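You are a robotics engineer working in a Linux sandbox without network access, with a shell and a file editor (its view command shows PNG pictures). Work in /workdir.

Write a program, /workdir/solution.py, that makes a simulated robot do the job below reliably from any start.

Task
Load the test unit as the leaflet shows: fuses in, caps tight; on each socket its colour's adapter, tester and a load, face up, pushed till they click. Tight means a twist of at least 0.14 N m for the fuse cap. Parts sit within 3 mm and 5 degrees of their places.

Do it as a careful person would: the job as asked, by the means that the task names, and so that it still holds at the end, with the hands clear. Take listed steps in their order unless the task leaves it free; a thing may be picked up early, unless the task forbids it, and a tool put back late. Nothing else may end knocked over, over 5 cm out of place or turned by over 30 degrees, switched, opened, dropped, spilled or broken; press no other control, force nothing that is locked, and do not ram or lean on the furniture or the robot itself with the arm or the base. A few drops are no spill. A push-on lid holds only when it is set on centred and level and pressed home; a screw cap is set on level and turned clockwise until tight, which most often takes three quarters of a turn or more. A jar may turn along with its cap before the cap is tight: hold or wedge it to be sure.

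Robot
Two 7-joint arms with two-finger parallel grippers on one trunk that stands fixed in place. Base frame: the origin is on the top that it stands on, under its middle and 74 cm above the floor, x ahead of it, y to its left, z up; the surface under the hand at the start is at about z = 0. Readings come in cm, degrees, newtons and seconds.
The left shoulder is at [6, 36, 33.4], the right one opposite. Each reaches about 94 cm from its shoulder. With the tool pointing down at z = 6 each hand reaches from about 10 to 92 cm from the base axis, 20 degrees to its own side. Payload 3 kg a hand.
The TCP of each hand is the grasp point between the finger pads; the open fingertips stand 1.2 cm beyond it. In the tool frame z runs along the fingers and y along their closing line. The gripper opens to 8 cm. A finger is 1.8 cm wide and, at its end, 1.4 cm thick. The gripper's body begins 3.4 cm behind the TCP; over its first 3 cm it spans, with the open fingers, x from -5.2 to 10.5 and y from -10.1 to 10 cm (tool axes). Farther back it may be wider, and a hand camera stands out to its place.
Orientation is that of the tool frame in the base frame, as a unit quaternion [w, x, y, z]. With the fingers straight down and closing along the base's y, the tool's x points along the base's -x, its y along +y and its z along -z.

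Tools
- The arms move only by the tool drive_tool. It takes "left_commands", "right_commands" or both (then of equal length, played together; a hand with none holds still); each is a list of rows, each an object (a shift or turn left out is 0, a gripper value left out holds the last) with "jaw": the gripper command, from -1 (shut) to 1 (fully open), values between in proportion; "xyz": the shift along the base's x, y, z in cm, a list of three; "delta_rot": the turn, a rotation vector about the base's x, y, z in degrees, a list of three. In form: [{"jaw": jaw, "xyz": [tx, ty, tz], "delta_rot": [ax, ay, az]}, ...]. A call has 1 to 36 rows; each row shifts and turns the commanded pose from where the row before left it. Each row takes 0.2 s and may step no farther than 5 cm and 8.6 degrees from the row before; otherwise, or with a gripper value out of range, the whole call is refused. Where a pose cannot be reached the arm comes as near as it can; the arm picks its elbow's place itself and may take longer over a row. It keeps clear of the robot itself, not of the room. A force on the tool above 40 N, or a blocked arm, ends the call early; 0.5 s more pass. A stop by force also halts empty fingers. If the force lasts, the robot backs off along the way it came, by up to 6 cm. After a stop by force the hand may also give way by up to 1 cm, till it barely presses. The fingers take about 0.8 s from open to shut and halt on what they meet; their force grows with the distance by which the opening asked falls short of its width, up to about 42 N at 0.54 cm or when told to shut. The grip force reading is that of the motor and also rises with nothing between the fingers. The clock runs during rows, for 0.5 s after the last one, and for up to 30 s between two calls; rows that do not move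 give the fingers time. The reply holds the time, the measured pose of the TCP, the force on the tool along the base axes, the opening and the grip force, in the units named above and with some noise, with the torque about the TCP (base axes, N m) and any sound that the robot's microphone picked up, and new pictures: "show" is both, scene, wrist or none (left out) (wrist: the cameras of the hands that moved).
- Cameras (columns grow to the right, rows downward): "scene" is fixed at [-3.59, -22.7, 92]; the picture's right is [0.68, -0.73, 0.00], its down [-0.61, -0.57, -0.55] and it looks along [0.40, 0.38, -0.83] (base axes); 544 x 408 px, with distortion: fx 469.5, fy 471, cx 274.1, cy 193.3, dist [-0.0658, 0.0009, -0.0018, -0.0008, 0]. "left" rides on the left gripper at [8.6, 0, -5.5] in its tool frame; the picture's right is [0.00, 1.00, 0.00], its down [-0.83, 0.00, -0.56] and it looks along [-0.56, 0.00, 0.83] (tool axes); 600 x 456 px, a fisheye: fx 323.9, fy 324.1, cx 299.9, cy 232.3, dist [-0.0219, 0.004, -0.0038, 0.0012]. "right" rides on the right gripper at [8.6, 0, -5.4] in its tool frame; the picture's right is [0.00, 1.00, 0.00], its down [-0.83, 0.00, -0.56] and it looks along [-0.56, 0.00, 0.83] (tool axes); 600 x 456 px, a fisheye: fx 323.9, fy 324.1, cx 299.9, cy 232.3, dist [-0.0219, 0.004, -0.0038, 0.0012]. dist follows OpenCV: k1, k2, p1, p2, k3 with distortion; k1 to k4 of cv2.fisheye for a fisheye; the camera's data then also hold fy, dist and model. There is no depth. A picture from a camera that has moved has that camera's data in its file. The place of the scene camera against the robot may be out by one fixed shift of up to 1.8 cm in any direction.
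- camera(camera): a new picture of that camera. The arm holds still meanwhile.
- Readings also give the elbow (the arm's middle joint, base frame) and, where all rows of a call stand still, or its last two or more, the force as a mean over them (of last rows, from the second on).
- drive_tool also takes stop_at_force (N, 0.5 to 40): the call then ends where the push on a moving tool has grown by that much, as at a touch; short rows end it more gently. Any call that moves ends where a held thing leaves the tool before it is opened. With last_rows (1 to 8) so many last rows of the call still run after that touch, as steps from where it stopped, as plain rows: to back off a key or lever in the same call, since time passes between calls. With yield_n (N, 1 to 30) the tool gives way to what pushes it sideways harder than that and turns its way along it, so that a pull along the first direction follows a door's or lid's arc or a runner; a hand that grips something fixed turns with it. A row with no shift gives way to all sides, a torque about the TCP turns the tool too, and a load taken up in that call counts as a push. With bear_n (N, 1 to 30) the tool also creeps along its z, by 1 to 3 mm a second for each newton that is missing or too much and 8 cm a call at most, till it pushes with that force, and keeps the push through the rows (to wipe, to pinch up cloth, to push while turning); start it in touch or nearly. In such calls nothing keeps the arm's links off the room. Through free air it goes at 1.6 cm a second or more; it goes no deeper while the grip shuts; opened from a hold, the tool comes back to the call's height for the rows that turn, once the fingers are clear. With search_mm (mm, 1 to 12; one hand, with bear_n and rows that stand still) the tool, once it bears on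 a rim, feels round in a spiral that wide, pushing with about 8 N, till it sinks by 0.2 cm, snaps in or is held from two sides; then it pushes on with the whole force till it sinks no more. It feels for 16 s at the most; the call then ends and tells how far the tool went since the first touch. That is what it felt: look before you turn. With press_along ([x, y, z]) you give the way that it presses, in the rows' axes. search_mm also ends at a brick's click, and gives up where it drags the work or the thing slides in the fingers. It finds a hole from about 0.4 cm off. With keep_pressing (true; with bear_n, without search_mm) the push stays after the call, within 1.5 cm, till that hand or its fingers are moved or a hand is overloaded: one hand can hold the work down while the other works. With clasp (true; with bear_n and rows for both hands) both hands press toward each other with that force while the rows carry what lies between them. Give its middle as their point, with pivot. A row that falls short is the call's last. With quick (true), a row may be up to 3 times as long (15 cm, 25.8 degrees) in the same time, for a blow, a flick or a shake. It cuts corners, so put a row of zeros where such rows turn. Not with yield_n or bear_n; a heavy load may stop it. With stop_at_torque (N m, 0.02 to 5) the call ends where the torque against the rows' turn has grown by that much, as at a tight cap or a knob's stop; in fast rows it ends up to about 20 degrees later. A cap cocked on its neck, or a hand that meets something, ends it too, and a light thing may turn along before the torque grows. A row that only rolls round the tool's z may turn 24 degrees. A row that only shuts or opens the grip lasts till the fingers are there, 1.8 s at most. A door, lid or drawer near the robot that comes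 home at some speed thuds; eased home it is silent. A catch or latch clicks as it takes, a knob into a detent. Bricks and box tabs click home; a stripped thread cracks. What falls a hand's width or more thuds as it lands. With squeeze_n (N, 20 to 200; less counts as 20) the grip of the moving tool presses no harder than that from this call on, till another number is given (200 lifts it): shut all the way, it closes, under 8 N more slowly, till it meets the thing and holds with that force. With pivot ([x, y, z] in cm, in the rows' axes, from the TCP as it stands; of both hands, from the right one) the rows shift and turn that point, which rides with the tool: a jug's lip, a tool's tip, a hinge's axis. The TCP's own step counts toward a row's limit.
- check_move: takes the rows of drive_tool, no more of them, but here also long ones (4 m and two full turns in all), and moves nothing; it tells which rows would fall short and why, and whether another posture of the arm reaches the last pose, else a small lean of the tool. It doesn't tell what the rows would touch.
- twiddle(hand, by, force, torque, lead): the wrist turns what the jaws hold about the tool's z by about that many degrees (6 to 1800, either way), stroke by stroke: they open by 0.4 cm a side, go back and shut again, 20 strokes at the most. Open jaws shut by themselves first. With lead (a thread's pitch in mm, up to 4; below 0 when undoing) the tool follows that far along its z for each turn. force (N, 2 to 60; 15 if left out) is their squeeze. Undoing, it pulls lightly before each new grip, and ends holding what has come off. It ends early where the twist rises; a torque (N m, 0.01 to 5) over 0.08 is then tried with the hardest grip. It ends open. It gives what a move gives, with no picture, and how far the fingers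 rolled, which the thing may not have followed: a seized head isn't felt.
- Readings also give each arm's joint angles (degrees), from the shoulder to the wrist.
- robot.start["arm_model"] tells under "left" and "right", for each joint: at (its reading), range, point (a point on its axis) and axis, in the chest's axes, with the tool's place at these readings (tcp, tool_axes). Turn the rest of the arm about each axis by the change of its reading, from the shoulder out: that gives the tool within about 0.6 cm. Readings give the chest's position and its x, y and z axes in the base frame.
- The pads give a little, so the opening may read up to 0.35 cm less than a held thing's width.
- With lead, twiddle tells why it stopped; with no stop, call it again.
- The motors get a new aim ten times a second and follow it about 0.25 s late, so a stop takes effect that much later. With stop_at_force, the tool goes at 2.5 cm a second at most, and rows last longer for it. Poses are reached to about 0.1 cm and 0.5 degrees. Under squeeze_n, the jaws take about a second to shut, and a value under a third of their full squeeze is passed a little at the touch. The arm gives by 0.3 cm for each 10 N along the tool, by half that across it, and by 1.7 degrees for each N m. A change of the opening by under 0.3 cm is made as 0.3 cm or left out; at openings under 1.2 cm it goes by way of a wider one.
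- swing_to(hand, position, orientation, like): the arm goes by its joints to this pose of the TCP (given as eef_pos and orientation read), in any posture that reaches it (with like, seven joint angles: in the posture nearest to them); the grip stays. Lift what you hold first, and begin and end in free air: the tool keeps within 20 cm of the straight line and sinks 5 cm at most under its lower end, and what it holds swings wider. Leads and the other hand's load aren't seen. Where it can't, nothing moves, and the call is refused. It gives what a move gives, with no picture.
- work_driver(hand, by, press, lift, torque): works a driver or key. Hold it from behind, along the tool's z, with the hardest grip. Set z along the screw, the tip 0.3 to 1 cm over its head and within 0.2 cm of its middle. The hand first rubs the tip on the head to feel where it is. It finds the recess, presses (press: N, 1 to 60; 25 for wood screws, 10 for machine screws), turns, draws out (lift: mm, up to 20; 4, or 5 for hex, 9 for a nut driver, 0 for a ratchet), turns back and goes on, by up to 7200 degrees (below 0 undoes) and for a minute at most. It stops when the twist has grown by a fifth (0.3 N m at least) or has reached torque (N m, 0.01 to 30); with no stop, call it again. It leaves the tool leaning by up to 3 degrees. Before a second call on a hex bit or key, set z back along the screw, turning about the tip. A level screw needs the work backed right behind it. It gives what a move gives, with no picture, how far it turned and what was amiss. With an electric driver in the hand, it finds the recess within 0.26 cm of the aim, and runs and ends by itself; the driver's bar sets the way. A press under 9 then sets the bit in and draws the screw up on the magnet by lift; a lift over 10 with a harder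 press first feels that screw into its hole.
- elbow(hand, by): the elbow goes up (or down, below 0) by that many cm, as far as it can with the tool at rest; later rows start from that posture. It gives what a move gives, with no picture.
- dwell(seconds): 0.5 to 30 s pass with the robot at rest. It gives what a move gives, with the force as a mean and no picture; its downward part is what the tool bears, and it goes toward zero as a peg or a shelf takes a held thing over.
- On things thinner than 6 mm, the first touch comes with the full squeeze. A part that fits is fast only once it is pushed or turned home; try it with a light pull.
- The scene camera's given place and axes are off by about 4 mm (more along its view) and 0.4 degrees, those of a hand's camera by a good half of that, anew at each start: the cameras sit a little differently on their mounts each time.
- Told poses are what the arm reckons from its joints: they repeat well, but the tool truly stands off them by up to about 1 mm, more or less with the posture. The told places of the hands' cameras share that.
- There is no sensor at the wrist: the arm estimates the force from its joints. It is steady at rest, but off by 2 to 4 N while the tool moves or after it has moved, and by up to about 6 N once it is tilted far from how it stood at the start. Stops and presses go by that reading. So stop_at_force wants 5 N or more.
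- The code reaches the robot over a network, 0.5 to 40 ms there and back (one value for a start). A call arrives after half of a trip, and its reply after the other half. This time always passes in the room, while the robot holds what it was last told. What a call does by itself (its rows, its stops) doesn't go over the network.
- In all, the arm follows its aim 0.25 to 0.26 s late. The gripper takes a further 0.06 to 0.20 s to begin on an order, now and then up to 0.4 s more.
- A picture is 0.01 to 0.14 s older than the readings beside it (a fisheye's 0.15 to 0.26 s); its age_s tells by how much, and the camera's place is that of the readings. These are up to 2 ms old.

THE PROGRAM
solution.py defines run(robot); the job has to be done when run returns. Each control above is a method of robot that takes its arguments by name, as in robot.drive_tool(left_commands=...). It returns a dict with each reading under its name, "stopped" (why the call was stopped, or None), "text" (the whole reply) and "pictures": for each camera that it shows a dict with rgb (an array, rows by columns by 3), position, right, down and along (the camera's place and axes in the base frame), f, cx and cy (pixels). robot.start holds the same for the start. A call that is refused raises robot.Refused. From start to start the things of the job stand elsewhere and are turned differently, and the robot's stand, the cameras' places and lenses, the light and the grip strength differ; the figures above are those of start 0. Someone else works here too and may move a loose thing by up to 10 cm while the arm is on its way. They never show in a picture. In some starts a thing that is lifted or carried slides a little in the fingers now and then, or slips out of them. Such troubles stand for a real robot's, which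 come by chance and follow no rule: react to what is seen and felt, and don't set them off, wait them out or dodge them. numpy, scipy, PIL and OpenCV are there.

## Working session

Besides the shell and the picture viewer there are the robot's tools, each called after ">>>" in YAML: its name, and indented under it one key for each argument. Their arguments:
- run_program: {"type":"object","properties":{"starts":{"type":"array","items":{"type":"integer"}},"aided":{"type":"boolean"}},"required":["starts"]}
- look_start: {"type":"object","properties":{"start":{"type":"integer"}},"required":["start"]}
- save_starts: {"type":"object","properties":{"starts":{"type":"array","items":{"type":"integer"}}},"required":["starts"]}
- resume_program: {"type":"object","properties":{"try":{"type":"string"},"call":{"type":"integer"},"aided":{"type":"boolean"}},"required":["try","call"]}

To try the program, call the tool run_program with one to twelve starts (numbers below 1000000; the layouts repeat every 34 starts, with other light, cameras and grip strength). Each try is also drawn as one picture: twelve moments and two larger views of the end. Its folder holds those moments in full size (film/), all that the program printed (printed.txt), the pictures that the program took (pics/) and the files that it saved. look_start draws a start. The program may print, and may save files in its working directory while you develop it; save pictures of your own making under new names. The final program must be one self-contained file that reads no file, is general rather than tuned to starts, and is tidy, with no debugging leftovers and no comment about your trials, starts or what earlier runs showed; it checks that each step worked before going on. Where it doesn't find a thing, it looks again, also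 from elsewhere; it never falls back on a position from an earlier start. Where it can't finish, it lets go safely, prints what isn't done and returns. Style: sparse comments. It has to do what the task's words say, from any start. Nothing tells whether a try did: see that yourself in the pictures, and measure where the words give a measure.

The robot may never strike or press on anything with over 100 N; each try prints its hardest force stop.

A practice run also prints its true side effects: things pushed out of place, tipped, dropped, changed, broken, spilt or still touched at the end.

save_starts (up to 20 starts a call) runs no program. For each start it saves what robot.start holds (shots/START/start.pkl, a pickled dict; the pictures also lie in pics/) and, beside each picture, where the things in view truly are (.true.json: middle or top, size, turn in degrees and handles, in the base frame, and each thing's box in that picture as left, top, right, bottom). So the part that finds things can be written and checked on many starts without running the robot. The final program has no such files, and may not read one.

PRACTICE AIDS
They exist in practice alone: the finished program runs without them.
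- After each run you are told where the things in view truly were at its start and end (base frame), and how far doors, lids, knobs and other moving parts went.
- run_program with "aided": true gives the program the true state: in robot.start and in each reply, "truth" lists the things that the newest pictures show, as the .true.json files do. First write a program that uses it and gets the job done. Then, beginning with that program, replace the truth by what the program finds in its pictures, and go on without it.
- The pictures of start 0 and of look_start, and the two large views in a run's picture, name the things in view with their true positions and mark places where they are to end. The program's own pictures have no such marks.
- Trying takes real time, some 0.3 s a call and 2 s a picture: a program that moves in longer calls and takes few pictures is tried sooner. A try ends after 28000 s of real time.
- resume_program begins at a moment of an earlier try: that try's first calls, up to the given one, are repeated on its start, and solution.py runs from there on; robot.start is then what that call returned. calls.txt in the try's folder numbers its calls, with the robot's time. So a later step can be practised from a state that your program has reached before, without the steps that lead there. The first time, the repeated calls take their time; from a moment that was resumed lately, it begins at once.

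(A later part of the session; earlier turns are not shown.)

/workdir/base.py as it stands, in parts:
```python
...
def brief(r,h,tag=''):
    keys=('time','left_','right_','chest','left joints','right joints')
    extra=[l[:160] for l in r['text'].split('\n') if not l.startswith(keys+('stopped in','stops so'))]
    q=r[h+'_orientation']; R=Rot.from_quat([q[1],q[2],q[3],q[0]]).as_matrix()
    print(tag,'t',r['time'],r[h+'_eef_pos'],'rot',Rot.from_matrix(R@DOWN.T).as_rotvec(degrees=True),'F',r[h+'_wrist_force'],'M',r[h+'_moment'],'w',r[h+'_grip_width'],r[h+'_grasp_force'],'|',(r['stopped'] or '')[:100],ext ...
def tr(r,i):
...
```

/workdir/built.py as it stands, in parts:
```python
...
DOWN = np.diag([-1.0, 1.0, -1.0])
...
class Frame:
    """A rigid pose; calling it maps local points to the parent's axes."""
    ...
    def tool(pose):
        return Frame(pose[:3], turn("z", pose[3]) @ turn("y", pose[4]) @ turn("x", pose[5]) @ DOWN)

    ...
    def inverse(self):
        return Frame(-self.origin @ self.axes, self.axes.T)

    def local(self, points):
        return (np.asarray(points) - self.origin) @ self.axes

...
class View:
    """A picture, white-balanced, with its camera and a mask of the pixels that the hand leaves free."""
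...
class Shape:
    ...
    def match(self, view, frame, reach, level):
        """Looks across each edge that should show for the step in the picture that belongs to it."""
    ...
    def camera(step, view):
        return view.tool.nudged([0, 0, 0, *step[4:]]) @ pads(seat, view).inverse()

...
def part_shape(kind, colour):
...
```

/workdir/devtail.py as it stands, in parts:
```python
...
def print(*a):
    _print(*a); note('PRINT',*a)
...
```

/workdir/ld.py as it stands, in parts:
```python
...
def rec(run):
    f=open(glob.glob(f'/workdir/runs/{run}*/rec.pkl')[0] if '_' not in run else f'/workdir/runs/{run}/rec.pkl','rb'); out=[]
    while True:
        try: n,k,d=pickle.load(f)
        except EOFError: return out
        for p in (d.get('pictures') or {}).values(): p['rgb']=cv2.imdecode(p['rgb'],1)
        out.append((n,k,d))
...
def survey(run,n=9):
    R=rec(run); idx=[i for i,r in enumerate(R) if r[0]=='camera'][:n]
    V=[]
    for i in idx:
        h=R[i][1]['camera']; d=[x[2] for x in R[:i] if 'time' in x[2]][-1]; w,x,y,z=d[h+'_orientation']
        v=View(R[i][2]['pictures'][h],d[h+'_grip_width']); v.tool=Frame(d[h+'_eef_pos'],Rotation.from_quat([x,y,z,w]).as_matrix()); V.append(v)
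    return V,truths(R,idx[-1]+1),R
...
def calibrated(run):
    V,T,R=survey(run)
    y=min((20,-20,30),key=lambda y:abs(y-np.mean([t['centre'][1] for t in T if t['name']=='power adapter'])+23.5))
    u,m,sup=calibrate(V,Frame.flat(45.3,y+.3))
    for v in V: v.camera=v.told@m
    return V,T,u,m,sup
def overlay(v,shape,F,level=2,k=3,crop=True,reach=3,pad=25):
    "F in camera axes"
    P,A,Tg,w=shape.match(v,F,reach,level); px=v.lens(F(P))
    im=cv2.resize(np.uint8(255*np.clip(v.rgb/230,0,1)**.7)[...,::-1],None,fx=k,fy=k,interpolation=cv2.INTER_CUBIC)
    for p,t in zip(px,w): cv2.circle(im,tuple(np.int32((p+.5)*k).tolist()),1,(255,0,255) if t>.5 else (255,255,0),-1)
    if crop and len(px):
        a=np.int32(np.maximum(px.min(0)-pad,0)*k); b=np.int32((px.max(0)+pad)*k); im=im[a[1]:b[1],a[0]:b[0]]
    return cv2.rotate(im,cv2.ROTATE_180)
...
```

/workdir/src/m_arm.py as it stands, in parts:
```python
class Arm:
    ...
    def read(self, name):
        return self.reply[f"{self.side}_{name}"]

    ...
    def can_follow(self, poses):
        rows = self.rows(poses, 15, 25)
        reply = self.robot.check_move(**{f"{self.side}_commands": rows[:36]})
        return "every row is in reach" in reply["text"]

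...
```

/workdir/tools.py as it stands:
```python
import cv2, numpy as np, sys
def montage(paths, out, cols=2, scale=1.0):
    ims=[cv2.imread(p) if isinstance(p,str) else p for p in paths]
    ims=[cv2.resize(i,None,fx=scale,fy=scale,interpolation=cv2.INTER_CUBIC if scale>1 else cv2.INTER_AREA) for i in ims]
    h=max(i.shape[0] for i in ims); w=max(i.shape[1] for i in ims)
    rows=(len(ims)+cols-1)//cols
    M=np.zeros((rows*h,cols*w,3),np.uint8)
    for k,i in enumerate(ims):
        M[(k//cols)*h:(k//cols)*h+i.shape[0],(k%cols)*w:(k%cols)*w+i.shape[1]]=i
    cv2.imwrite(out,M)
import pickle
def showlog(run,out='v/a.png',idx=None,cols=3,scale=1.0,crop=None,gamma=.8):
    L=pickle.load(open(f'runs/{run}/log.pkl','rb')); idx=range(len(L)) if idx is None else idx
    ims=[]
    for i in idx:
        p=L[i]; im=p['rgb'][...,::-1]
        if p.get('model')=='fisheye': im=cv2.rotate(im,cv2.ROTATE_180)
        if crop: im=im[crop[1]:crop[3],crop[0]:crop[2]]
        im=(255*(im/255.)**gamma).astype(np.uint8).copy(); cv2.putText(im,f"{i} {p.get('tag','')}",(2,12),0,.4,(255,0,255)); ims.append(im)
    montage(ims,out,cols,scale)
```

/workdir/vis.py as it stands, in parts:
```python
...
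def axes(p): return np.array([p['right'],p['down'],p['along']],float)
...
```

```bash
cd /workdir; sh(){ grep -E " (pre|push|search|seen|below|hand|low|shut|pick|put|PRINT) " $1 | awk -v a=$2 -v b=$3 '$1>=a && $1<=b' | sed 's/ tilt / t/; s/ yaw / y/; s/the [a-z]* tool went since the first touch//; s/; the commanded pose is now the measured one//; s/stopped in row 1 ([a-z]* hand)://; s/it sank and bears again, or is held from two sides/SANK/; s/ \/ stops so far[^/]*//' | cut -c1-230; }; sh runs/029_start0/log.txt 380 670
```

```text
382 575 pick green tester [-8.47 -22.01] 1.15 [-3.5 0 0.6 0 0 0] 3.90 True
385 581 low 0.98 [-0.09 -0.06 0.06] 0.31
388 585 shut 2.35 -3.45 0.58
391 588 hand 0.61 [0.06 -0.05 -0.85]
391 588 below 0.95 [-0.15 0.03 0.03] -0.26
394 592 pre green tester [-0.2 -0.2] miss [-0.03 -0.03 0.08] at [-1.57 -0.24 -0.17] T [36.3, 16.1, 2.9] t91 y-90.0 rel [-1.46 0.05 0.72]
395 594 push [-1.15 -0.23 -0.24] [-0.1 0.4 1.3] None T [36.7, 16.1, 2.9] t90 y-90.0 rel [-1.44 0.04 0.64]
396 600 search 5.90 [-0.12 -0.1 0.09] [-1.8 -0.7 0.9] T [37.7, 16.2, 3.2] t90 y-90.0 rel [-1.42 0.01 0.66] : [1.03, 0.1, 0.33] / heard: snap /  SANK
400 602 seen 0.91 [-0.12 -0.07 0.02]
401 602 pick blue tester [1.6 -21.65] 8.69 [-2.15 0 0.87 -90 25 0] 8 False
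404 611 low 0.99 [-0.11 0.06 0.11] -0.19
407 616 shut 6.53 -2.18 0.81
410 619 hand 0.99 [0.1 0.01 -1.15]
410 619 put blue tester [-9.75 -13.5] -0.02
411 620 PRINT blue channel, tester: the blue tester slipped out
431 642 pick blue tester [-9.8 -15.53] 1.59 [-3.5 0 0.6 0 0 0] 3.90 True
434 658 low 0.98 [-0.09 -0.07 0.04] -0.08
437 663 shut 2.35 -3.57 0.57
440 666 hand 0.86 [0.08 -0.01 -0.43]
440 666 below 0.97 [-0.12 -0.02 0.01] 0.06
443 670 pre blue tester [0 0] miss [0.06 -0 -0.02] at [-1.55 0.04 0.03] T [37.7, 16.2, 3.2] t90 y-90.0 rel [-2.89 7.32 0.64]
444 672 push [-0.63 -0.05 0.02] [-0.9 -0.8 1.1] None T [37.7, 16.2, 3.2] t90 y-90.0 rel [-1.97 7.4 0.64]
445 689 search 17.10 [-0.55 -0.15 0.11] [-6.7 -1.6 -0.2] T [37.7, 16.2, 3.2] t90 y-90.0 rel [-1.89 7.5 0.72] : [0.07, -0.11, 0.08]
449 692 hand 0.77 [0.04 -0.04 -0.31]
449 692 below 0.96 [-0.12 0.01 0.04] -0.07
452 696 pre blue tester [0.25 0] miss [-0.27 0.04 -0.04] at [-1.53 0.2 0.05] T [37.7, 16.2, 3.2] t90 y-90.0 rel [-2.85 7.2 0.73]
453 698 push [-1.15 0.25 0] [-0.1 -0.2 1.2] None T [37.7, 16.2, 3.2] t90 y-90.0 rel [-2.46 7.15 0.68]
454 704 search 6.30 [-0.12 -0.08 0.1] [0.2 -0.1 1.7] T [37.7, 16.2, 3.2] t90 y-90.0 rel [-1.4 7.49 0.78] : [1.03, -0.36, 0.11] / heard: snap /  SANK
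458 707 seen 0.95 [-0.12 -0.02 0.02]
459 707 pick load [-19.88 -20.93] 1.15 [-2.4 0 0.59 0 15 0] 4.30 True
463 715 low 0.92 [-0.06 -0.09 0.07] 0.20
466 719 shut 2.74 -2.40 0.55
469 722 hand 0.81 [0.04 -0.02 0.73]
469 722 below 0.92 [-0.1 0 0.02] -0.05
472 726 pre load [0 0.25] miss [-0.02 -0.02 -0.02] at [-1.49 -0.08 0.25] T [31.5, 31.2, 3.3] t89 y-90.0 rel [-1.16 0.01 0.42]
473 729 push [-0.68 -0.06 0.18] [-0.1 -0.2 0.6] None T [32.3, 31.3, 3.3] t88 y-90.0 rel [-1.13 0.09 0.34]
474 746 search 17.10 [-0.61 -0.25 0.52] [-7.6 0.6 -0.2] T [32.3, 31.0, 3.6] t89 y-90.0 rel [-1.08 -0.03 0.41] : [0.07, -0.26, 0.37]
478 750 hand 0.90 [0 0.04 0.96]
478 750 below 0.96 [-0.15 -0.22 0.02] 1.48
481 755 pre load [-0.2 -0.2] miss [-0.33 0.07 -0.16] at [-1.52 -0.19 -0.23] T [31.3, 30.8, 3.0] t88 y-89.0 rel [-1.06 -0.02 0.33]
482 757 push [-1.11 -0.17 -0.24] [-0.6 -1.6 1.9] None T [31.7, 30.9, 2.9] t88 y-89.0 rel [-1.08 0.05 0.41]
483 774 search 17.10 [-1.08 -0.22 0.23] [-7 -0.5 -0.8] T [31.8, 30.8, 3.4] t88 y-89.0 rel [-1.13 -0 0.37] : [0.0, 0.0, 0.48]
485 776 PRINT red channel, load: the load does not go in
487 779 hand 0.93 [-0.05 0.06 -0.54]
487 779 put load [-15 -19.5] -0.02
492 785 pick load [-22.91 -10.31] 1.21 [-2.4 0 0.59 0 15 0] 4.30 True
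495 791 low 0.94 [-0.09 -0.12 0.02] 0.05
498 795 shut 2.74 -2.09 0.55
501 798 hand 0.74 [0.01 0.05 0.88]
501 798 below 0.94 [-0.08 -0.08 0.03] 0.21
504 802 pre load [0 0] miss [-0.34 0 0] at [-1.46 -0 -0] T [31.4, 23.7, 3.1] t87 y-90.0 rel [-0.81 -0.01 0.56]
505 804 push [-1.06 0.01 -0.06] [-0.6 -0.7 2.1] None T [31.8, 23.8, 3.0] t87 y-90.0 rel [-0.83 0.08 0.6]
506 821 search 17.10 [-1.12 -0.15 0.38] [-7.4 1.1 0.5] T [31.7, 23.6, 3.5] t87 y-90.0 rel [-0.77 0.03 0.55] : [-0.06, -0.16, 0.45]
510 824 hand 0.67 [0.04 0.01 -0.86]
510 824 below 0.94 [-0.11 -0.15 0.03] 1.01
513 828 pre load [0.25 0] miss [-0.29 0.11 -0.14] at [-1.43 0.2 0.02] T [31.5, 23.8, 3.2] t88 y-90.0 rel [-0.85 -0.01 0.54]
514 830 push [-1.1 0.32 -0.01] [0.2 -1.6 0.6] None T [31.8, 23.9, 3.1] t88 y-90.0 rel [-0.83 -0.04 0.62]
515 839 search 9.40 [-0.1 0.05 0.21] [-2.4 -1.7 2.3] T [32.8, 23.7, 3.3] t86 y-90.0 rel [-0.86 0.02 0.61] : [1.0, -0.21, 0.26] / heard: snap /  SANK
519 842 seen 0.83 [-0.22 -0.03 0.01]
520 842 pick load [-17 -19.5] 0.69 [-2.4 0 0.5 0 0 0] 4.30 True
523 849 low 0.98 [0.25 -0.04 0.08] 0.47
526 853 shut 2.74 -2.37 0.48
529 856 hand 0.78 [0.04 -0.04 0.74]
529 856 below 0.89 [-0.07 -0.15 0.01] 0.30
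532 860 pre load [0 0.25] miss [-0.01 -0.02 0.02] at [-1.44 -0.01 0.22] T [31.5, 16.2, 3.4] t89 y-90.0 rel [-0.98 -0.01 0.5]
533 862 push [-0.77 0.01 0.14] [-1.9 0.2 1.6] None T [32.2, 16.3, 3.3] t89 y-90.0 rel [-1.01 0.06 0.51]
534 880 search 17.10 [-0.65 -0.2 0.6] [-7.4 1.6 0] T [32.3, 16.1, 3.7] t89 y-90.0 rel [-0.99 0.06 0.57] : [0.11, -0.23, 0.43]
538 882 hand 0.91 [-0.03 0.03 -0.14]
538 882 below 0.93 [-0.18 -0.16 0.01] 1.37
541 887 pre load [-0.2 -0.2] miss [-0.31 0.08 -0.16] at [-1.55 -0.21 -0.24] T [31.3, 15.9, 2.9] t90 y-89.0 rel [-0.98 0.06 0.55]
542 888 push [-1.13 -0.18 -0.28] [-0.4 0 -0.1] None T [31.8, 15.9, 2.9] t90 y-89.0 rel [-1.06 0.02 0.5]
543 906 search 17.10 [-1.16 -0.38 0.15] [-7.6 1.7 -0.8] T [31.7, 15.7, 3.3] t90 y-89.0 rel [-0.98 0.02 0.53] : [-0.03, -0.2, 0.46]
545 907 PRINT green channel, load: the load does not go in
548 910 hand 0.94 [-0.05 0.04 -0.16]
548 910 put load [-21 -12] -0.02
553 916 pick load [-23 -12] 0.74 [-2.4 0 0.5 0 0 0] 4.30 True
556 922 low 0.95 [0.05 -0 0.06] 0.03
559 926 shut 2.74 -2.37 0.50
562 928 hand 0.92 [-0.01 -0.05 0.55]
562 928 below 0.94 [-0.11 -0.05 0.03] 0.09
565 932 pre load [0 0] miss [-0.04 0.01 0.02] at [-1.54 0.06 -0.02] T [31.4, 8.8, 3.1] t89 y-90.0 rel [-1 -0.01 0.53]
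566 934 push [-0.66 0.01 -0.01] [-0.5 0 0.4] None T [32.3, 8.8, 3.1] t89 y-90.0 rel [-1.03 0.04 0.54]
567 951 search 16.90 [-0.62 -0.13 0.44] [-6.2 1.1 0.2] T [32.3, 8.7, 3.6] t89 y-90.0 rel [-0.99 0.08 0.49] : [0.05, -0.15, 0.5]
571 954 hand 0.92 [0.04 0.04 -0.07]
571 954 below 0.94 [-0.18 -0.14 0.01] 0.58
574 958 pre load [0.25 0] miss [-0.29 0.08 -0.12] at [-1.46 0.29 -0.03] T [31.5, 9.0, 3.1] t90 y-90.0 rel [-1.05 0.07 0.54]
575 960 push [-1.14 0.32 -0.06] [-0.7 -0.3 1.2] None T [31.8, 9.0, 3.1] t89 y-90.0 rel [-1.04 0.03 0.51]
576 970 search 10.10 [-0.17 -0.01 -0.12] [-1.5 0.3 3.9] T [32.8, 8.7, 3.0] t89 y-90.0 rel [-1.06 0.06 0.55] : [0.98, -0.32, -0.05] / heard: snap /  SANK
580 973 seen 0.98 [-0.32 -0.12 -0]
581 973 pick load [10.21 -32.27] 7.53 [-2.4 0 0.71 180 55 0] 4.30 False
584 986 low 0.80 [-0.14 0.31 0.03] 0.36
587 989 shut 2.76 -2.41 0.72
588 991 PRINT red channel, load: the load slipped out
648 1078 pick load [-8.66 -29.28] 8.45 [-1.4 0 0.5 -105 0 0] 7.30 False
652 1094 low 0.63 [-0.17 0.11 0] -0.10
655 1099 shut 5.40 -1.42 0.48
658 1102 hand 0.22 [0.08 0.1 -2.36]
658 1102 put load [-24 -13.5] -0.02
663 1107 pick load [-26 -13.5] 0.75 [-2.4 0 0.5 0 0 0] 4.30 True
667 1115 low 0.26 [0.02 0.16 0] 2.83
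667 1115 PRINT green channel, load: the load is not where it was
669 1118 PRINT end t=1118.2 cpu=87 calls=669
```

```bash
cd /workdir; cat > t19.py <<'E'
import glob,re,sys
for f in sorted(glob.glob('runs/029*/log.txt')):
    if 'start5' in f: continue
    L=open(f).read().split('\n'); 
    for i,l in enumerate(L):
        m=re.match(r'(\d+) \d+ pre (.*?) \[(.*?)\] miss \[(.*?)\] at \[(.*?)\]',l)
        if not m: continue
        kind=m[2].split()[-1]
        nxt=[x for x in L[i+1:i+5] if ' ODD ' not in x]
        p=re.search(r'push \[(.*?)\]',nxt[0]); s=re.search(r'search (\S+) \[(.*?)\]',nxt[1]); t=re.search(r'tilt (\d+) yaw (\S+)',l)
        print(kind,'|',m[3],'|',f[8:-8],m[1],'at',m[5],'t',t and t[1],'push',p and p[1],'search',s and (s[1],s[2]),'snap' if 'snap' in nxt[1] else '', '40N' if 'limit at 40' in nxt[1] else '')
E
python3 t19.py | sort | grep -v "^adapter\|^cap\|^fuse" | cut -c1-150; python3 t19.py | sort | grep  "^adapter\|^cap\|^fuse" | grep "| 0 0 |\|40N\|'1[0-9]\." | cut -c1-150
```

```text
load | -0.2 -0.2 | _start0 481 at -1.52 -0.19 -0.23 t 88 push -1.11 -0.17 -0.24 search ('17.10', '-1.08 -0.22 0.23')  
load | -0.2 -0.2 | _start0 541 at -1.55 -0.21 -0.24 t 90 push -1.13 -0.18 -0.28 search ('17.10', '-1.16 -0.38 0.15')  
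load | -0.2 -0.2 | _start1 488 at -1.47 -0.23 -0.12 t 89 push -1.19 -0.17 -0.29 search ('9.30', '-0.2 -0.11 0.1') snap 
load | -0.2 -0.2 | _start11 421 at -1.56 -0.18 -0.23 t 87 push -0.77 -0.13 -0.27 search ('17.20', '-0.62 0.05 -0.32')  
load | -0.2 -0.2 | _start11 487 at -1.48 -0.22 -0.19 t 87 push -1.16 -0.28 -0.35 search ('17.10', '-1.17 -0.17 0.17')  
load | -0.2 -0.2 | _start11 552 at -1.55 -0.25 -0.15 t 88 push -1.13 -0.28 -0.27 search ('17.10', '-1.16 -0.56 0.16')  
load | -0.2 -0.2 | _start11 618 at -1.53 -0.23 -0.14 t 88 push -1.18 -0.28 -0.21 search ('17.10', '-1.23 0.12 -0.02')  
load | -0.2 -0.2 | _start2 463 at -1.53 -0.22 -0.14 t 90 push -1.2 -0.28 -0.22 search ('8.40', '-0.2 -0 0.13') snap 
load | -0.2 -0.2 | _start2 548 at -1.49 -0.22 -0.28 t 89 push -1.14 -0.21 -0.27 search ('17.20', '-1.15 -0.21 0.24')  
load | -0.2 -0.2 | _start3 514 at -1.49 -0.16 -0.22 t 90 push -1.25 -0.18 -0.2 search ('17.10', '-1.26 -0.16 0.19')  
load | -0.2 -0.2 | _start3 590 at -1.57 -0.2 -0.2 t 89 push -1.24 -0.19 -0.28 search ('3.80', '-0.66 -0.23 -0.23')  
load | 0 0 | _start0 504 at -1.46 -0 -0 t 87 push -1.06 0.01 -0.06 search ('17.10', '-1.12 -0.15 0.38')  
load | 0 0 | _start0 565 at -1.54 0.06 -0.02 t 89 push -0.66 0.01 -0.01 search ('16.90', '-0.62 -0.13 0.44')  
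load | 0 0 | _start1 425 at -1.5 -0.05 -0.01 t 89 push -0.8 -0.02 -0.07 search ('17.10', '-0.65 -0.05 0.42')  
load | 0 0 | _start1 521 at -1.48 0 0.06 t 90 push -0.7 0.03 -0.04 search ('17.20', '-0.62 -0.22 0.37')  
load | 0 0 | _start11 444 at -1.48 -0.07 0.02 t 87 push -1.25 -0.07 0.02 search ('17.20', '-0.74 0.15 -0.36')  
load | 0 0 | _start11 510 at -1.45 0.01 0.06 t 90 push -0.7 -0.01 -0.04 search ('17.10', '-0.6 -0.2 0.35')  
load | 0 0 | _start11 577 at -1.48 0.01 0.05 t 85 push -1.4 -0.03 -0.03 search ('17.10', '-1.17 0.46 -0.22')  
load | 0 0 | _start11 641 at -1.53 0.06 0.03 t 88 push -1.17 -0.03 -0.03 search ('7.10', '-0.6 0.17 -0.33')  
load | 0 0 | _start2 482 at -1.51 -0.02 -0.05 t 90 push -1.07 -0.08 -0.06 search ('3.20', '-0.11 -0.01 0.02') snap 
load | 0 0 | _start2 557 at -1.57 0.03 0.03 t 88 push -0.96 0.02 -0.1 search ('5.00', '-0.06 -0.1 0.06') snap 
load | 0 0 | _start3 466 at -1.51 0.03 -0.01 t 90 push -0.88 0.06 -0.07 search ('17.10', '-0.8 -0.19 0.33')  
load | 0 0 | _start3 523 at -1.49 -0.03 0.05 t 90 push -1.11 0.01 -0.1 search ('5.50', '-0.13 0.14 0.08') snap 
load | 0 0 | _start3 599 at -1.55 0 0.05 t 88 push -1.11 0.01 -0.09 search ('17.30', '-0.59 0.54 -0.26')  
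load | 0 0.25 | _start0 472 at -1.49 -0.08 0.25 t 89 push -0.68 -0.06 0.18 search ('17.10', '-0.61 -0.25 0.52')  
load | 0 0.25 | _start0 532 at -1.44 -0.01 0.22 t 89 push -0.77 0.01 0.14 search ('17.10', '-0.65 -0.2 0.6')  
load | 0 0.25 | _start1 453 at -1.53 -0.02 0.25 t 89 push -1.13 0.07 0.22 search ('3.40', '-0.16 0.09 0.11') snap 
load | 0 0.25 | _start11 412 at -1.52 -0.06 0.23 t 88 push -1.19 0 0.19 search ('10.60', '-0.67 0.11 -0.24')  
load | 0 0.25 | _start11 478 at -1.49 0.02 0.24 t 88 push -0.64 -0.01 0.19 search ('17.10', '-0.61 -0.21 0.62')  
load | 0 0.25 | _start11 543 at -1.55 0.01 0.29 t 88 push -1.07 0.01 0.22 search ('17.10', '-1.03 0.23 0.65')  
load | 0 0.25 | _start11 609 at -1.47 -0 0.25 t 88 push -0.7 -0.01 0.19 search ('17.10', '-0.65 -0.29 0.56')  
load | 0 0.25 | _start2 438 at -1.47 0.06 0.3 t 90 push -0.76 0.03 0.22 search ('17.10', '-0.69 -0.25 0.62')  
load | 0 0.25 | _start2 524 at -1.47 -0.01 0.25 t 87 push -0.74 -0.03 0.17 search ('17.10', '-0.69 -0.32 0.59')  
load | 0 0.25 | _start2 599 at -1.5 0.01 0.24 t 88 push -0.69 0.07 0.19 search ('17.10', '-0.66 -0.22 0.6')  
load | 0 0.25 | _start3 495 at -1.48 -0.02 0.2 t 90 push -1.22 -0.01 0.21 search ('13.60', '-0.17 0.27 -0.07') snap 
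load | 0 0.25 | _start3 567 at -1.43 -0.04 0.25 t 89 push -1.12 0.03 0.22 search ('17.10', '-1.17 0.46 0.49')  
load | 0.25 0 | _start0 513 at -1.43 0.2 0.02 t 88 push -1.1 0.32 -0.01 search ('9.40', '-0.1 0.05 0.21') snap 
load | 0.25 0 | _start0 574 at -1.46 0.29 -0.03 t 90 push -1.14 0.32 -0.06 search ('10.10', '-0.17 -0.01 -0.12') snap 
load | 0.25 0 | _start1 434 at -1.51 0.16 0.03 t 88 push -1.15 0.28 -0.08 search ('4.80', '-0.16 0.21 0.11') snap 
load | 0.25 0 | _start1 530 at -1.55 0.22 -0.02 t 90 push -1.13 0.28 -0.02 search ('3.70', '-0.12 0.27 -0.04') snap 
load | 0.25 0 | _start11 453 at -1.47 0.3 0.07 t 88 push -1.12 0.18 0.03 search ('17.10', '-1.1 -0.1 0.39')  
load | 0.25 0 | _start11 519 at -1.48 0.29 0.01 t 89 push -1.14 0.27 -0.07 search ('8.00', '-0.57 0.02 -0.19')  
load | 0.25 0 | _start11 586 at -1.51 0.29 0.08 t 88 push -1.1 0.18 -0.02 search ('17.10', '-1.14 -0.03 0.4')  
load | 0.25 0 | _start11 650 at -1.48 0.3 -0.04 t 87 push -1.15 0.26 -0.04 search ('17.20', '-1.15 0.28 0.46')  
load | 0.25 0 | _start2 428 at -1.49 0.29 -0.01 t 90 push -1.26 0.3 -0.09 search ('17.10', '-1.32 0.04 0.37')  
load | 0.25 0 | _start2 515 at -1.53 0.26 -0 t 88 push -1.23 0.24 0.04 search ('17.10', '-1.28 0 0.44')  
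load | 0.25 0 | _start2 590 at -1.48 0.24 0.06 t 88 push -1.15 0.25 -0.02 search ('17.10', '-1.13 0.03 0.34')  
load | 0.25 0 | _start3 475 at -1.48 0.25 0.02 t 90 push -1.12 0.28 -0.05 search ('4.00', '-0.09 0.28 -0.03') snap 
load | 0.25 0 | _start3 558 at -1.47 0.25 -0.02 t 89 push -0.66 0.25 -0.01 search ('17.20', '-0.59 0.01 0.4')  
tester | -0.2 -0.2 | _start0 394 at -1.57 -0.24 -0.17 t 91 push -1.15 -0.23 -0.24 search ('5.90', '-0.12 -0.1 0.09') snap 
tester | -0.2 -0.2 | _start1 405 at -1.47 -0.2 -0.24 t 89 push -1.25 -0.16 -0.2 search ('6.10', '-0.23 0.09 0.15') snap 
tester | -0.2 -0.2 | _start11 355 at -1.46 -0.18 -0.19 t 91 push -1.01 -0.16 -0.24 search ('3.90', '0.02 -0.02 -0.02') snap 
tester | -0.2 -0.2 | _start2 372 at -1.48 -0.17 -0.14 t 90 push -1 -0.17 -0.21 search ('8.50', '0.04 -0.13 0.26') snap 
tester | -0.2 -0.2 | _start3 361 at -1.54 -0.16 -0.27 t 90 push -1.09 -0.13 -0.29 search ('8.30', '0.02 0.2 0.05') snap 
tester | -0.2 -0.2 | _start3 446 at -1.51 -0.28 -0.21 t 90 push -1.1 -0.23 -0.2 search ('8.40', '-0.05 0.12 0.02') snap 
tester | 0 0 | _start0 331 at -1.46 -0.03 0 t 91 push -0.73 0.03 -0.01 search ('17.10', '-0.56 -0.19 0.2')  
tester | 0 0 | _start0 443 at -1.55 0.04 0.03 t 90 push -0.63 -0.05 0.02 search ('17.10', '-0.55 -0.15 0.11')  
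tester | 0 0 | _start1 347 at -1.51 0.02 0.03 t 92 push -0.66 0.05 -0.09 search ('9.50', '-0.09 -0.22 0.12') snap 
tester | 0 0 | _start11 374 at -1.49 0.02 -0.03 t 90 push -1.02 -0.04 -0.02 search ('3.30', '-0.01 -0.06 0.09') snap 
tester | 0 0 | _start2 296 at -1.52 0.02 -0.03 t 90 push -1.16 0.01 -0.03 search ('3.70', '-0.14 -0.01 0.14') snap 
tester | 0 0 | _start2 409 at -1.5 0.01 -0.08 t 90 push -1.07 -0 -0.09 search ('3.00', '-0.09 -0.1 0.12') snap 
tester | 0 0 | _start3 322 at -1.53 -0.01 -0.04 t 90 push -0.69 0.06 -0.03 search ('17.10', '-0.49 0.31 -0.01')  
tester | 0 0 | _start3 380 at -1.49 0.04 0.06 t 90 push -0.67 0.06 0.04 search ('17.10', '-0.42 -0.02 0.77')  
tester | 0 0.25 | _start0 361 at -1.49 -0.01 0.18 t 87 push -1.16 0.02 0.14 search ('5.10', '-0.21 0.01 0.5') snap 
tester | 0 0.25 | _start1 386 at -1.51 0.02 0.25 t 90 push -1.13 0.01 0.2 search ('5.00', '-0.14 0.07 0.11') snap 
tester | 0 0.25 | _start11 346 at -1.51 -0.06 0.26 t 90 push -0.62 -0.07 0.14 search ('17.20', '-0.42 -0.08 -0.44')  
tester | 0 0.25 | _start2 363 at -1.5 -0.01 0.21 t 90 push -0.6 -0.03 0.18 search ('17.10', '-0.52 -0.01 0.11')  
tester | 0 0.25 | _start3 352 at -1.46 0.03 0.25 t 90 push -0.67 0.04 0.16 search ('17.10', '-0.42 -0.15 0.27')  
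tester | 0 0.25 | _start3 427 at -1.49 0.01 0.24 t 90 push -1.13 0.01 0.23 search ('3.60', '-0.14 0.07 0.14') snap 
tester | 0.25 0 | _start0 341 at -1.49 0.19 -0 t 90 push -1.08 0.25 -0.07 search ('6.10', '-0.05 -0.02 0.15') snap 
tester | 0.25 0 | _start0 452 at -1.53 0.2 0.05 t 90 push -1.15 0.25 0 search ('6.30', '-0.12 -0.08 0.1') snap 
tester | 0.25 0 | _start1 367 at -1.5 0.26 0 t 91 push -1.14 0.29 -0.05 search ('6.00', '-0.12 0.05 0.08') snap 
tester | 0.25 0 | _start11 304 at -1.52 0.25 0.06 t 91 push -1.17 0.24 -0.05 search ('6.00', '-0.14 -0.09 0.08') snap 
tester | 0.25 0 | _start11 393 at -1.48 0.31 -0.02 t 90 push -1.13 0.3 -0.09 search ('6.10', '-0.14 -0.07 0.01') snap 
tester | 0.25 0 | _start2 316 at -1.53 0.3 -0.03 t 89 push -1.15 0.24 -0.08 search ('6.20', '-0.14 -0.11 0.1') snap 
tester | 0.25 0 | _start3 331 at -1.45 0.17 0.01 t 90 push -0.6 0.15 -0.04 search ('6.80', '0.05 -0.1 0.04') snap 
tester | 0.25 0 | _start3 389 at -1.51 0.21 0.03 t 91 push -0.59 0.24 -0.09 search ('17.10', '-0.4 0.06 0.25')  
adapter | 0 0 | _start0 207 at -1.81 0.01 0.02 t 90 push -1.64 -0.02 0 search ('3.10', '-0.16 -0.07 0.05') snap 
adapter | 0 0 | _start1 197 at -1.94 -0.02 -0.03 t 90 push -0.77 -0.02 -0.02 search ('8.60', '-0.19 0.02 0.07') snap 
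adapter | 0 0 | _start11 187 at -1.91 0.03 0.01 t 90 push -1.68 0.02 0.01 search ('3.30', '-0.16 0.01 0.02') snap 
adapter | 0 0 | _start11 284 at -1.91 0.05 -0.01 t 90 push -1.68 0.05 -0.05 search ('3.50', '-0.16 -0.07 0.01') snap 
adapter | 0 0 | _start2 189 at -1.91 0.03 -0.02 t 90 push -1.63 -0.02 0 search ('3.40', '-0.15 -0.07 0.06') snap 
adapter | 0 0 | _start3 202 at -1.86 -0.02 -0.02 t 90 push -0.64 0.05 -0.05 search ('7.50', '-0.18 0.12 -0.04') snap 
cap | 0 0 | _start0 111 at -0.03 -0.07 2.12 t 0 push -0.07 -0 0.05 search None  
cap | 0 0 | _start1 118 at 0.01 0.01 2.15 t 1 push -0.1 0.01 0.03 search None  
cap | 0 0 | _start11 111 at 0.01 -0.01 2.11 t 0 push 0.02 0.01 0.28 search None  
cap | 0 0 | _start2 111 at 0.01 -0.02 2.04 t 0 push 0.03 -0.09 0.01 search None  
cap | 0 0 | _start3 126 at 0.06 0.02 2.09 t 0 push 0.02 0.05 0.28 search None  
cap | 0 0.25 | _start2 150 at 0.01 0.29 2.12 t 0 push 0.15 0.23 0.91 search ('10.70', '-0.18 -0.11 0.1')  
cap | 0.25 0 | _start2 130 at 0.3 0 2.09 t 0 push 0.35 0.01 0.83 search ('12.80', '-0.1 -0.02 0.02')  
fuse | -0.2 -0.2 | _start2 92 at -0.19 -0.19 2.58 t 1 push -0.16 -0.18 2.34 search ('3.60', '-0.17 -0.07 0.2')  40N
fuse | 0 0 | _start0 33 at -0.01 0 2.61 t 1 push 0.01 0 2.33 search ('3.20', '0.01 -0.05 0.3')  
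fuse | 0 0 | _start1 38 at -0.01 0 2.59 t 0 push -0.01 -0.02 0.48 search None  
fuse | 0 0 | _start11 33 at -0.02 0.01 2.6 t 1 push 0 0.01 2.27 search ('3.50', '-0.08 -0.01 0.28')  
fuse | 0 0 | _start2 35 at -0.01 -0.01 2.58 t 1 push -0.03 -0.02 2.33 search ('3.50', '-0.13 -0.03 0.26')  
fuse | 0 0 | _start3 34 at -0.04 -0.06 2.66 t 1 push 0 0.03 2.19 search ('6.70', '-0.06 0.14 0.2')  40N
fuse | 0 0.25 | _start2 73 at 0.01 0.16 2.62 t 0 push 0.02 0.12 2.38 search ('4.00', '-0.02 0.01 0.27')  40N
fuse | 0.25 0 | _start1 57 at 0.24 0 2.64 t 1 push 0.27 -0.03 2.45 search ('5.30', '-0.07 0.14 0.36')  40N
```

```bash
cd /workdir; python3 - <<'E'
from ld import *
for run,side,ids in (('029_start0','left',(407,408,409,411,412)),('029_start0','left',(586,587,588,589)),):
    R=rec(run)
    for i in ids:
        d=R[i][2]
        if 'time' not in d: continue
        p=np.array(d[side+'_eef_pos'])
        T=[(t['name'][:5],t['centre'],t['yaw'],t['tilt']) for t in d['truth'] if np.linalg.norm(np.subtract(t['centre'],p)[:2])<5]
        print(i,d['time'],p,d[side+'_grip_width'],d[side+'_grasp_force'],len(R[i][1].get(side+'_commands',[])),T)
E
grep -n "left the tool" runs/029*/log.txt | cut -c1-150; grep -B7 "adapter slipped" runs/029_start5/log.txt | cut -c1-150
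```

```text
407 615.5 [47.04 -1.62  1.76] 6.53 41.6 1 []
408 616.6 [45.95 -5.01 13.  ] 6.53 41.6 3 []
409 618.7 [33.01  2.94 13.07] 6.53 42.1 5 []
411 620.0 [33.15  6.36  4.2 ] 0.0 32.3 3 []
412 620.9 [33.1   4.03 12.95] 0.0 32.5 2 []
586 988.5 [ 54.62 -11.93   1.75] 4.32 0.1 2 []
587 989.4 [ 54.62 -11.94   1.75] 2.76 41.5 1 []
588 990.9 [ 43.66 -12.31  12.97] 0.0 32.6 4 []
589 996.9 [ 42.35 -11.8   24.99] 7.97 0.0 27 []
runs/029_start0/log.txt:220:411 620 ODD heard: thud / stopped in row 3 (left hand): the held thing left the tool; the commanded pose is now the measur
runs/029_start0/log.txt:318:588 991 ODD stopped in row 4 (left hand): the held thing left the tool; the commanded pose is now the measured one
runs/029_start5/log.txt:187:381 851 ODD stopped in row 3 (left hand): the held thing left the tool; the commanded pose is now the measured one
369 833 search 17.10 [0.72 -0.04 0.29] [0.3 0.7 7.5] T [50.3, 7.0, 8.0] tilt 8 yaw 45.0 rel [0.13 -0.13 1.02] the left tool went since the first touch
373 837 sight 0.46 [-0.04 -0.11 0.12] -0.12
373 837 seen 0.19 [0 0.02 0.09]
374 837 pick red adapter [-7.45 21.9] 3.21 [-3.3 0 0.5 0 0 0] 5.20 True
377 845 low 0.81 [-0.06 -0.27 0.15] -1.33
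380 850 shut 4.38 -3.23 0.16
381 851 ODD stopped in row 3 (left hand): the held thing left the tool; the commanded pose is now the measured one
381 851 PRINT red channel, adapter: the red adapter slipped out
```

```bash
cd /workdir; cat > t20.py <<'E'
from ld import *
import re
for run,side in (('029_start0','left'),('029_start11','right'),('029_start1','left'),('029_start2','right'),('029_start3','left')):
    R=rec(run); L=open(f'runs/{run}/log.txt').read().split('\n'); first=False
    for l in L:
        w=l.split()
        if len(w)<3: continue
        if w[2]=='shut': g=int(w[0]); first=True; H=[]
        if w[2]=='low': low=l[l.index('['):]
        if w[2]=='hand': H=l[l.index('hand')+5:]
        if w[2]=='pre' and first and ('load' in l or 'tester' in l or 'adapter' in l):
            first=False; kind=[k for k in ('load','tester','adapter') if k in l[:40]][0]
            def st(i):
                d=R[i][2]; w,x,y,z=d[side+'_orientation']; F=Frame(d[side+'_eef_pos'],Rotation.from_quat([x,y,z,w]).as_matrix())
                T=[t for t in d['truth'] if kind in t['name'] and np.linalg.norm(np.subtract(t['centre'],F.origin))<3]
                p=Rotation.from_matrix(F.axes@DOWN).as_euler('ZYX',degrees=True)
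                return p,(T[0] if T else None),F
            p0,t0,F0=st(g); p1,t1,F1=st(int(w[0]))
            if t0 and t1: print(kind,run[4:],w[0],'pitch %.1f -> %.1f d %.1f'%(p0[1],p1[1],p1[1]-p0[1]),'tilt',t0['tilt'],t1['tilt'],'z0',t0['centre'][2],'rel',F0.local(t0['centre'])[::2],F1.local(t1['centre'])[::2],'hand',H,'low',low)
E
python3 t20.py | sort | cut -c1-170
```

```text
adapter start0 207 pitch 0.0 -> -0.3 d -0.3 tilt 90 90 z0 1.6 rel [-1.75  0.51] [-1.75  0.52] hand 0.74 [0.02 0.06 -0.48] low [-0.09 -0.1 0.08] -0.52
adapter start0 242 pitch -0.1 -> -0.2 d -0.1 tilt 90 90 z0 1.6 rel [-1.83  0.54] [-1.83  0.59] hand 0.73 [-0.01 -0.01 -0.11] low [-0.15 -0.08 0.08] 0.28
adapter start0 277 pitch -0.1 -> -0.1 d 0.0 tilt 90 90 z0 1.4 rel [-1.9   0.58] [-1.87  0.56] hand 0.83 [0.05 0.03 -0.23] low [-0.04 -0.02 0.1] -0.09
adapter start1 197 pitch -0.1 -> -0.5 d -0.3 tilt 90 90 z0 1.6 rel [-1.77  0.48] [-1.75  0.53] hand 0.72 [0.04 -0.08 -0.67] low [-0.13 0.03 0.05] -0.22
adapter start1 234 pitch 0.1 -> -0.1 d -0.2 tilt 90 90 z0 1.6 rel [-1.79  0.5 ] [-1.72  0.45] hand 0.69 [0.04 -0.02 -0.16] low [-0.09 0.03 0.04] 0.31
adapter start1 328 pitch 0.4 -> 0.1 d -0.3 tilt 90 90 z0 1.4 rel [-1.95  0.56] [-1.94  0.58] hand 0.80 [-0.07 0.02 -0.05] low [-0.25 0.07 0.03] 0.18
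adapter start11 187 pitch 0.0 -> 0.2 d 0.2 tilt 90 90 z0 1.6 rel [-1.67  0.58] [-1.68  0.63] hand 0.83 [0.04 0.02 0.16] low [-0.12 -0.03 0.05] 0.78
adapter start11 206 pitch 0.0 -> -0.2 d -0.2 tilt 90 90 z0 1.6 rel [-1.66  0.53] [-1.62  0.53] hand 0.76 [0.07 0.03 -0.23] low [-0.1 -0.06 0.05] 0.19
adapter start11 226 pitch 0.0 -> 0.1 d 0.1 tilt 90 90 z0 1.6 rel [-1.64  1.02] [-1.68  1.02] hand 0.91 [0.05 0.03 0.29] low [-0.07 -0.07 0.06] -0.18
adapter start11 284 pitch -0.1 -> -0.1 d 0.0 tilt 90 90 z0 1.4 rel [-1.74  0.5 ] [-1.75  0.48] hand 0.87 [0.03 0.03 0.11] low [-0.14 0.26 0.03] -0.07
adapter start2 189 pitch 0.0 -> -0.0 d -0.0 tilt 90 90 z0 1.6 rel [-1.77  0.52] [-1.89  0.53] hand 0.77 [-0.04 -0.01 0.17] low [-0.17 -0.14 0.04] -0.25
adapter start2 208 pitch 0.4 -> 0.9 d 0.5 tilt 90 90 z0 1.6 rel [-1.78  1.09] [-1.75  1.11] hand 0.76 [0.02 0.05 0.51] low [-0.15 -0.09 0.04] -0.18
adapter start2 227 pitch 0.2 -> 0.9 d 0.7 tilt 90 89 z0 1.6 rel [-1.77  0.49] [-1.79  0.55] hand 0.68 [-0.02 0.1 0.77] low [-0.14 -0.1 -0.01] 0.01
adapter start3 202 pitch 0.1 -> 0.3 d 0.2 tilt 90 90 z0 1.6 rel [-1.79  0.54] [-1.78  0.53] hand 0.69 [0.07 -0.03 0.16] low [-0.05 0.25 0.07] 0.63
adapter start3 236 pitch -0.2 -> -0.3 d -0.1 tilt 90 90 z0 1.4 rel [-1.73  0.56] [-1.71  0.54] hand 0.82 [0.04 -0.01 -0.25] low [0.28 -0.72 0.04] -10.61
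adapter start3 270 pitch 15.0 -> 15.5 d 0.6 tilt 90 90 z0 1.6 rel [-2.64 -0.08] [-2.59 -0.09] hand 0.81 [0.06 -0.05 0.64] low [0.01 0.21 0.18] 0.86
load start0 472 pitch 14.9 -> 15.7 d 0.8 tilt 90 89 z0 1.0 rel [-1.09  0.38] [-1.16  0.42] hand 0.81 [0.04 -0.02 0.73] low [-0.06 -0.09 0.07] 0.20
load start0 504 pitch 14.8 -> 15.5 d 0.7 tilt 90 87 z0 1.0 rel [-0.85  0.49] [-0.81  0.56] hand 0.74 [0.01 0.05 0.88] low [-0.09 -0.12 0.02] 0.05
load start0 532 pitch 0.2 -> 0.7 d 0.5 tilt 90 89 z0 1.0 rel [-1.04  0.55] [-0.98  0.5 ] hand 0.78 [0.04 -0.04 0.74] low [0.25 -0.04 0.08] 0.47
load start0 565 pitch 0.0 -> 0.5 d 0.5 tilt 90 89 z0 1.0 rel [-1.07  0.56] [-1.    0.53] hand 0.92 [-0.01 -0.05 0.55] low [0.05 -0 0.06] 0.03
load start1 425 pitch 15.2 -> 15.9 d 0.7 tilt 90 89 z0 1.0 rel [-0.97  0.42] [-1.01  0.43] hand 0.74 [0.15 -0.02 1.17] low [0.01 0.03 0.02] -0.00
load start1 453 pitch 15.1 -> 16.6 d 1.4 tilt 90 89 z0 1.0 rel [-1.14  0.38] [-1.1   0.38] hand 0.81 [0.03 0.05 1.65] low [-0.08 -0 0.04] -0.03
load start1 488 pitch -0.3 -> 0.6 d 0.8 tilt 90 89 z0 1.0 rel [-0.89  0.54] [-0.89  0.51] hand 0.85 [0.08 0.01 0.49] low [-0.33 -0.24 0.04] 0.19
load start11 412 pitch 35.0 -> 37.1 d 2.1 tilt 90 88 z0 1.0 rel [-0.21  1.16] [-0.15  1.16] hand 0.84 [0.06 -0.07 2.25] low [0.03 0.08 0.07] 0.46
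load start11 444 pitch -0.3 -> 2.5 d 2.8 tilt 90 87 z0 1.0 rel [-0.88  0.54] [-0.82  0.54] hand 0.52 [0.08 0.02 2.74] low [-0.03 0.03 0.03] 0.01
load start11 478 pitch 14.9 -> 17.4 d 2.4 tilt 90 88 z0 1.0 rel [-1.2   0.82] [-1.21  0.79] hand 0.87 [0.05 -0.04 2.33] low [-0.02 0.01 0.06] -0.09
load start11 510 pitch 14.5 -> 14.5 d 0.0 tilt 90 90 z0 1.0 rel [-0.76  0.43] [-0.72  0.41] hand 0.92 [-0.01 -0.04 0.17] low [0.4 -0.31 0.04] 0.13
load start11 543 pitch 7.9 -> 9.5 d 1.6 tilt 90 88 z0 1.0 rel [-1.02  0.41] [-1.08  0.4 ] hand 0.94 [-0.02 -0.03 1.46] low [0.02 -0.13 0.02] -0.19
load start11 577 pitch -0.4 -> 4.2 d 4.7 tilt 90 85 z0 1.0 rel [-0.66  0.52] [-0.61  0.53] hand 0.49 [0.26 0 4.3] low [0.11 -0.24 0.02] -0.33
load start11 609 pitch 14.8 -> 17.0 d 2.2 tilt 90 88 z0 1.0 rel [-0.9   0.87] [-0.88  0.85] hand 0.87 [0.06 -0.07 2.22] low [0.29 0.05 0.05] -0.08
load start11 641 pitch 14.7 -> 16.6 d 1.8 tilt 90 88 z0 1.0 rel [-0.67  0.47] [-0.67  0.5 ] hand 0.84 [-0.01 -0.02 1.94] low [0.53 -0.2 0.05] -0.25
load start2 482 pitch 35.2 -> 35.6 d 0.4 tilt 90 90 z0 1.0 rel [-1.18  0.15] [-1.18  0.12] hand 0.77 [0.06 -0.07 0.45] low [-0.05 -0.11 0.03] -0.35
load start2 515 pitch 15.1 -> 17.4 d 2.3 tilt 90 88 z0 1.0 rel [-1.12  0.41] [-1.15  0.42] hand 0.94 [0.09 -0.02 2.36] low [0.1 -0.31 0.04] -2.62
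load start2 548 pitch -0.8 -> 0.6 d 1.3 tilt 90 89 z0 1.0 rel [-0.78  0.53] [-0.72  0.47] hand 0.68 [0.03 0.03 0.54] low [0.37 -0.25 0.02] -0.15
load start2 590 pitch 15.1 -> 17.5 d 2.4 tilt 90 88 z0 1.0 rel [-1.16  0.32] [-1.12  0.31] hand 0.98 [0.01 -0.04 2.35] low [-0.35 0.15 0.03] -0.19
load start3 466 pitch -0.0 -> 0.2 d 0.2 tilt 90 90 z0 1.0 rel [-0.99  0.61] [-1.05  0.58] hand 0.74 [0.09 0.1 0.13] low [-0.26 0.23 -0.08] 0.40
load start3 495 pitch 0.1 -> 0.2 d 0.1 tilt 90 90 z0 1.0 rel [-1.05  0.55] [-0.97  0.52] hand 0.85 [-0.01 -0.01 0.31] low [0.02 -0.01 0.02] 0.13
load start3 558 pitch 15.2 -> 15.9 d 0.6 tilt 90 89 z0 1.0 rel [-1.08  0.33] [-1.08  0.28] hand 0.76 [-0.04 -0.04 1.1] low [-0.32 -0.18 0.04] 0.01
load start3 590 pitch 14.8 -> 16.0 d 1.2 tilt 90 89 z0 1.0 rel [-0.87  0.5 ] [-0.84  0.52] hand 0.76 [0.08 -0 1.24] low [0.31 -0.07 0.08] 0.29
tester start0 331 pitch 0.2 -> -4.2 d -4.5 tilt 90 91 z0 0.8 rel [-1.48  0.72] [-1.42  1.1 ] hand 0.88 [0.03 0.22 -4.31] low [-0.11 -0.07 0.07] 0.39
tester start0 361 pitch 7.9 -> 6.5 d -1.4 tilt 90 87 z0 0.8 rel [-1.53  0.65] [-1.53  0.81] hand 0.79 [0.11 -0.07 -1.54] low [-0.07 -0.04 0.11] 0.29
tester start0 394 pitch -0.1 -> -0.7 d -0.6 tilt 90 91 z0 0.8 rel [-1.39  0.7 ] [-1.46  0.72] hand 0.61 [0.06 -0.05 -0.85] low [-0.09 -0.06 0.06] 0.31
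tester start1 347 pitch 7.9 -> 6.2 d -1.7 tilt 90 92 z0 0.8 rel [-1.4   0.63] [-1.42  0.63] hand 0.77 [0.09 -0.05 -1.6] low [-0.06 0.15 0.1] -0.11
tester start1 367 pitch 0.1 -> -0.8 d -0.9 tilt 90 91 z0 0.8 rel [-1.44  0.67] [-1.47  0.61] hand 0.69 [0.08 -0.04 -0.75] low [-0.11 0.1 0.06] -0.12
tester start1 386 pitch 0.1 -> -0.3 d -0.5 tilt 90 90 z0 0.8 rel [-1.41  0.64] [-1.4   0.67] hand 0.68 [0.04 0.04 -0.28] low [-0.13 0.03 0] 0.12
tester start11 304 pitch 8.0 -> 7.5 d -0.5 tilt 90 91 z0 0.8 rel [-1.4   0.62] [-1.35  0.62] hand 0.58 [0.08 -0.05 -0.53] low [-0.15 -0.02 0.03] -0.06
tester start11 346 pitch 24.8 -> 25.0 d 0.2 tilt 90 90 z0 0.8 rel [-1.66  0.36] [-1.67  0.3 ] hand 0.76 [0.06 -0.05 -0.16] low [0.01 0.09 0.13] -0.01
tester start11 374 pitch 25.1 -> 25.4 d 0.3 tilt 90 90 z0 0.8 rel [-1.02  0.64] [-0.94  0.63] hand 0.60 [-0.02 0.02 0.63] low [-0.1 0.04 0.09] 0.24
tester start2 296 pitch 8.3 -> 8.5 d 0.2 tilt 90 90 z0 0.8 rel [-1.46  0.61] [-1.51  0.62] hand 0.85 [0.07 -0.02 0.48] low [-0.15 -0.05 0.08] 0.04
tester start2 363 pitch 34.9 -> 34.7 d -0.3 tilt 90 90 z0 0.8 rel [-1.7  -0.01] [-1.62 -0.05] hand 0.79 [0.08 -0.15 -0.47] low [-0.08 -0.07 0.1] 0.13
tester start2 409 pitch 25.1 -> 25.0 d -0.1 tilt 90 90 z0 0.8 rel [-1.68  0.29] [-1.67  0.27] hand 0.55 [0.03 -0.06 -0.04] low [-0.03 0.03 0.13] -0.98
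tester start3 352 pitch 14.9 -> 14.6 d -0.3 tilt 90 90 z0 0.8 rel [-1.51  0.6 ] [-1.48  0.64] hand 0.95 [0.05 0.03 -0.51] low [-0.13 0.22 0.01] 0.10
tester start3 380 pitch 24.9 -> 25.2 d 0.3 tilt 90 90 z0 0.8 rel [-0.34  0.98] [-0.37  0.97] hand 0.86 [-0.02 0.06 0.19] low [-0.17 0.12 -0.01] 0.61
tester start3 427 pitch -0.1 -> -0.1 d 0.0 tilt 90 90 z0 0.8 rel [-1.33  0.62] [-1.42  0.64] hand 0.77 [0.11 -0.05 -0.25] low [-0.01 -0.24 0.04] -0.06
tester start3 446 pitch 8.3 -> 7.9 d -0.3 tilt 90 90 z0 0.8 rel [-1.4   0.68] [-1.45  0.6 ] hand 0.83 [0.06 -0.03 -0.54] low [0.38 0.01 0.1] 0.84
```

```bash
cd /workdir; cat > t21.py <<'E'
from ld import *
import re
def inhand(run,side):
    "yields kind, view, hold at grasp for the first in-hand picture of every carry"
    R=rec(run); V,T,u,m,sup=calibrated(run); L=open(f'runs/{run}/log.txt').read().split('\n'); first=False; out=[]
    for l in L:
        w=l.split()
        if len(w)<3: continue
        if w[2]=='pick':
            name=l.split('pick ')[1].split(' [')[0].split(); hold=np.array(re.findall(r'\[(.*?)\]',l)[1].split(),float)
        if w[2]=='shut': hold[0],hold[2]=float(w[4]),float(w[5]); hold[1]=0; first=True
        if w[2]=='sight' and first:
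            first=False; i=int(w[0]); d=[x[2] for x in R[:i] if 'time' in x[2]][-1]; q=d[side+'_orientation']
            if name[-1] in('fuse','cap'): hold[3]=0
            v=View(R[i][2]['pictures'][side],d[side+'_grip_width'],m); v.tool=Frame(d[side+'_eef_pos'],Rotation.from_quat([*q[1:],q[0]]).as_matrix())
            out.append((run,i,name[-1],name[0] if len(name)>1 else None,v,hold.copy()))
    return out
if __name__=='__main__':
    A=[]
    for run,side in (('029_start0','left'),('029_start11','right'),('029_start1','left'),('029_start2','right'),('029_start3','left')):
        A+=inhand(run,side)
    for a in A: a[4].rgb=np.float16(a[4].rgb)
    pickle.dump(A,open('det/inhand.pkl','wb'))
E
python3 t21.py; cat > t22.py <<'E'
from ld import *
A=pickle.load(open('det/inhand.pkl','rb')); ims=[]
for run,i,kind,col,v,hold in A:
    if kind==sys.argv[1] and run[4:] in sys.argv[2:]:
        v.rgb=np.float32(v.rgb); F=v.camera.inverse()@v.tool@Frame.tool(hold).inverse()
        im=overlay(v,part_shape(kind,col),F,1,k=2,pad=15); im=cv2.resize(im,(360,int(360*im.shape[0]/im.shape[1]))); im=cv2.copyMakeBorder(im[:440],0,max(0,440-im.shape[0]),0,0,0); ims.append(im)
montage(ims[:8],'v/a.png',4,1)
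E
python3 t22.py load start11
```

```text
(no output)
```

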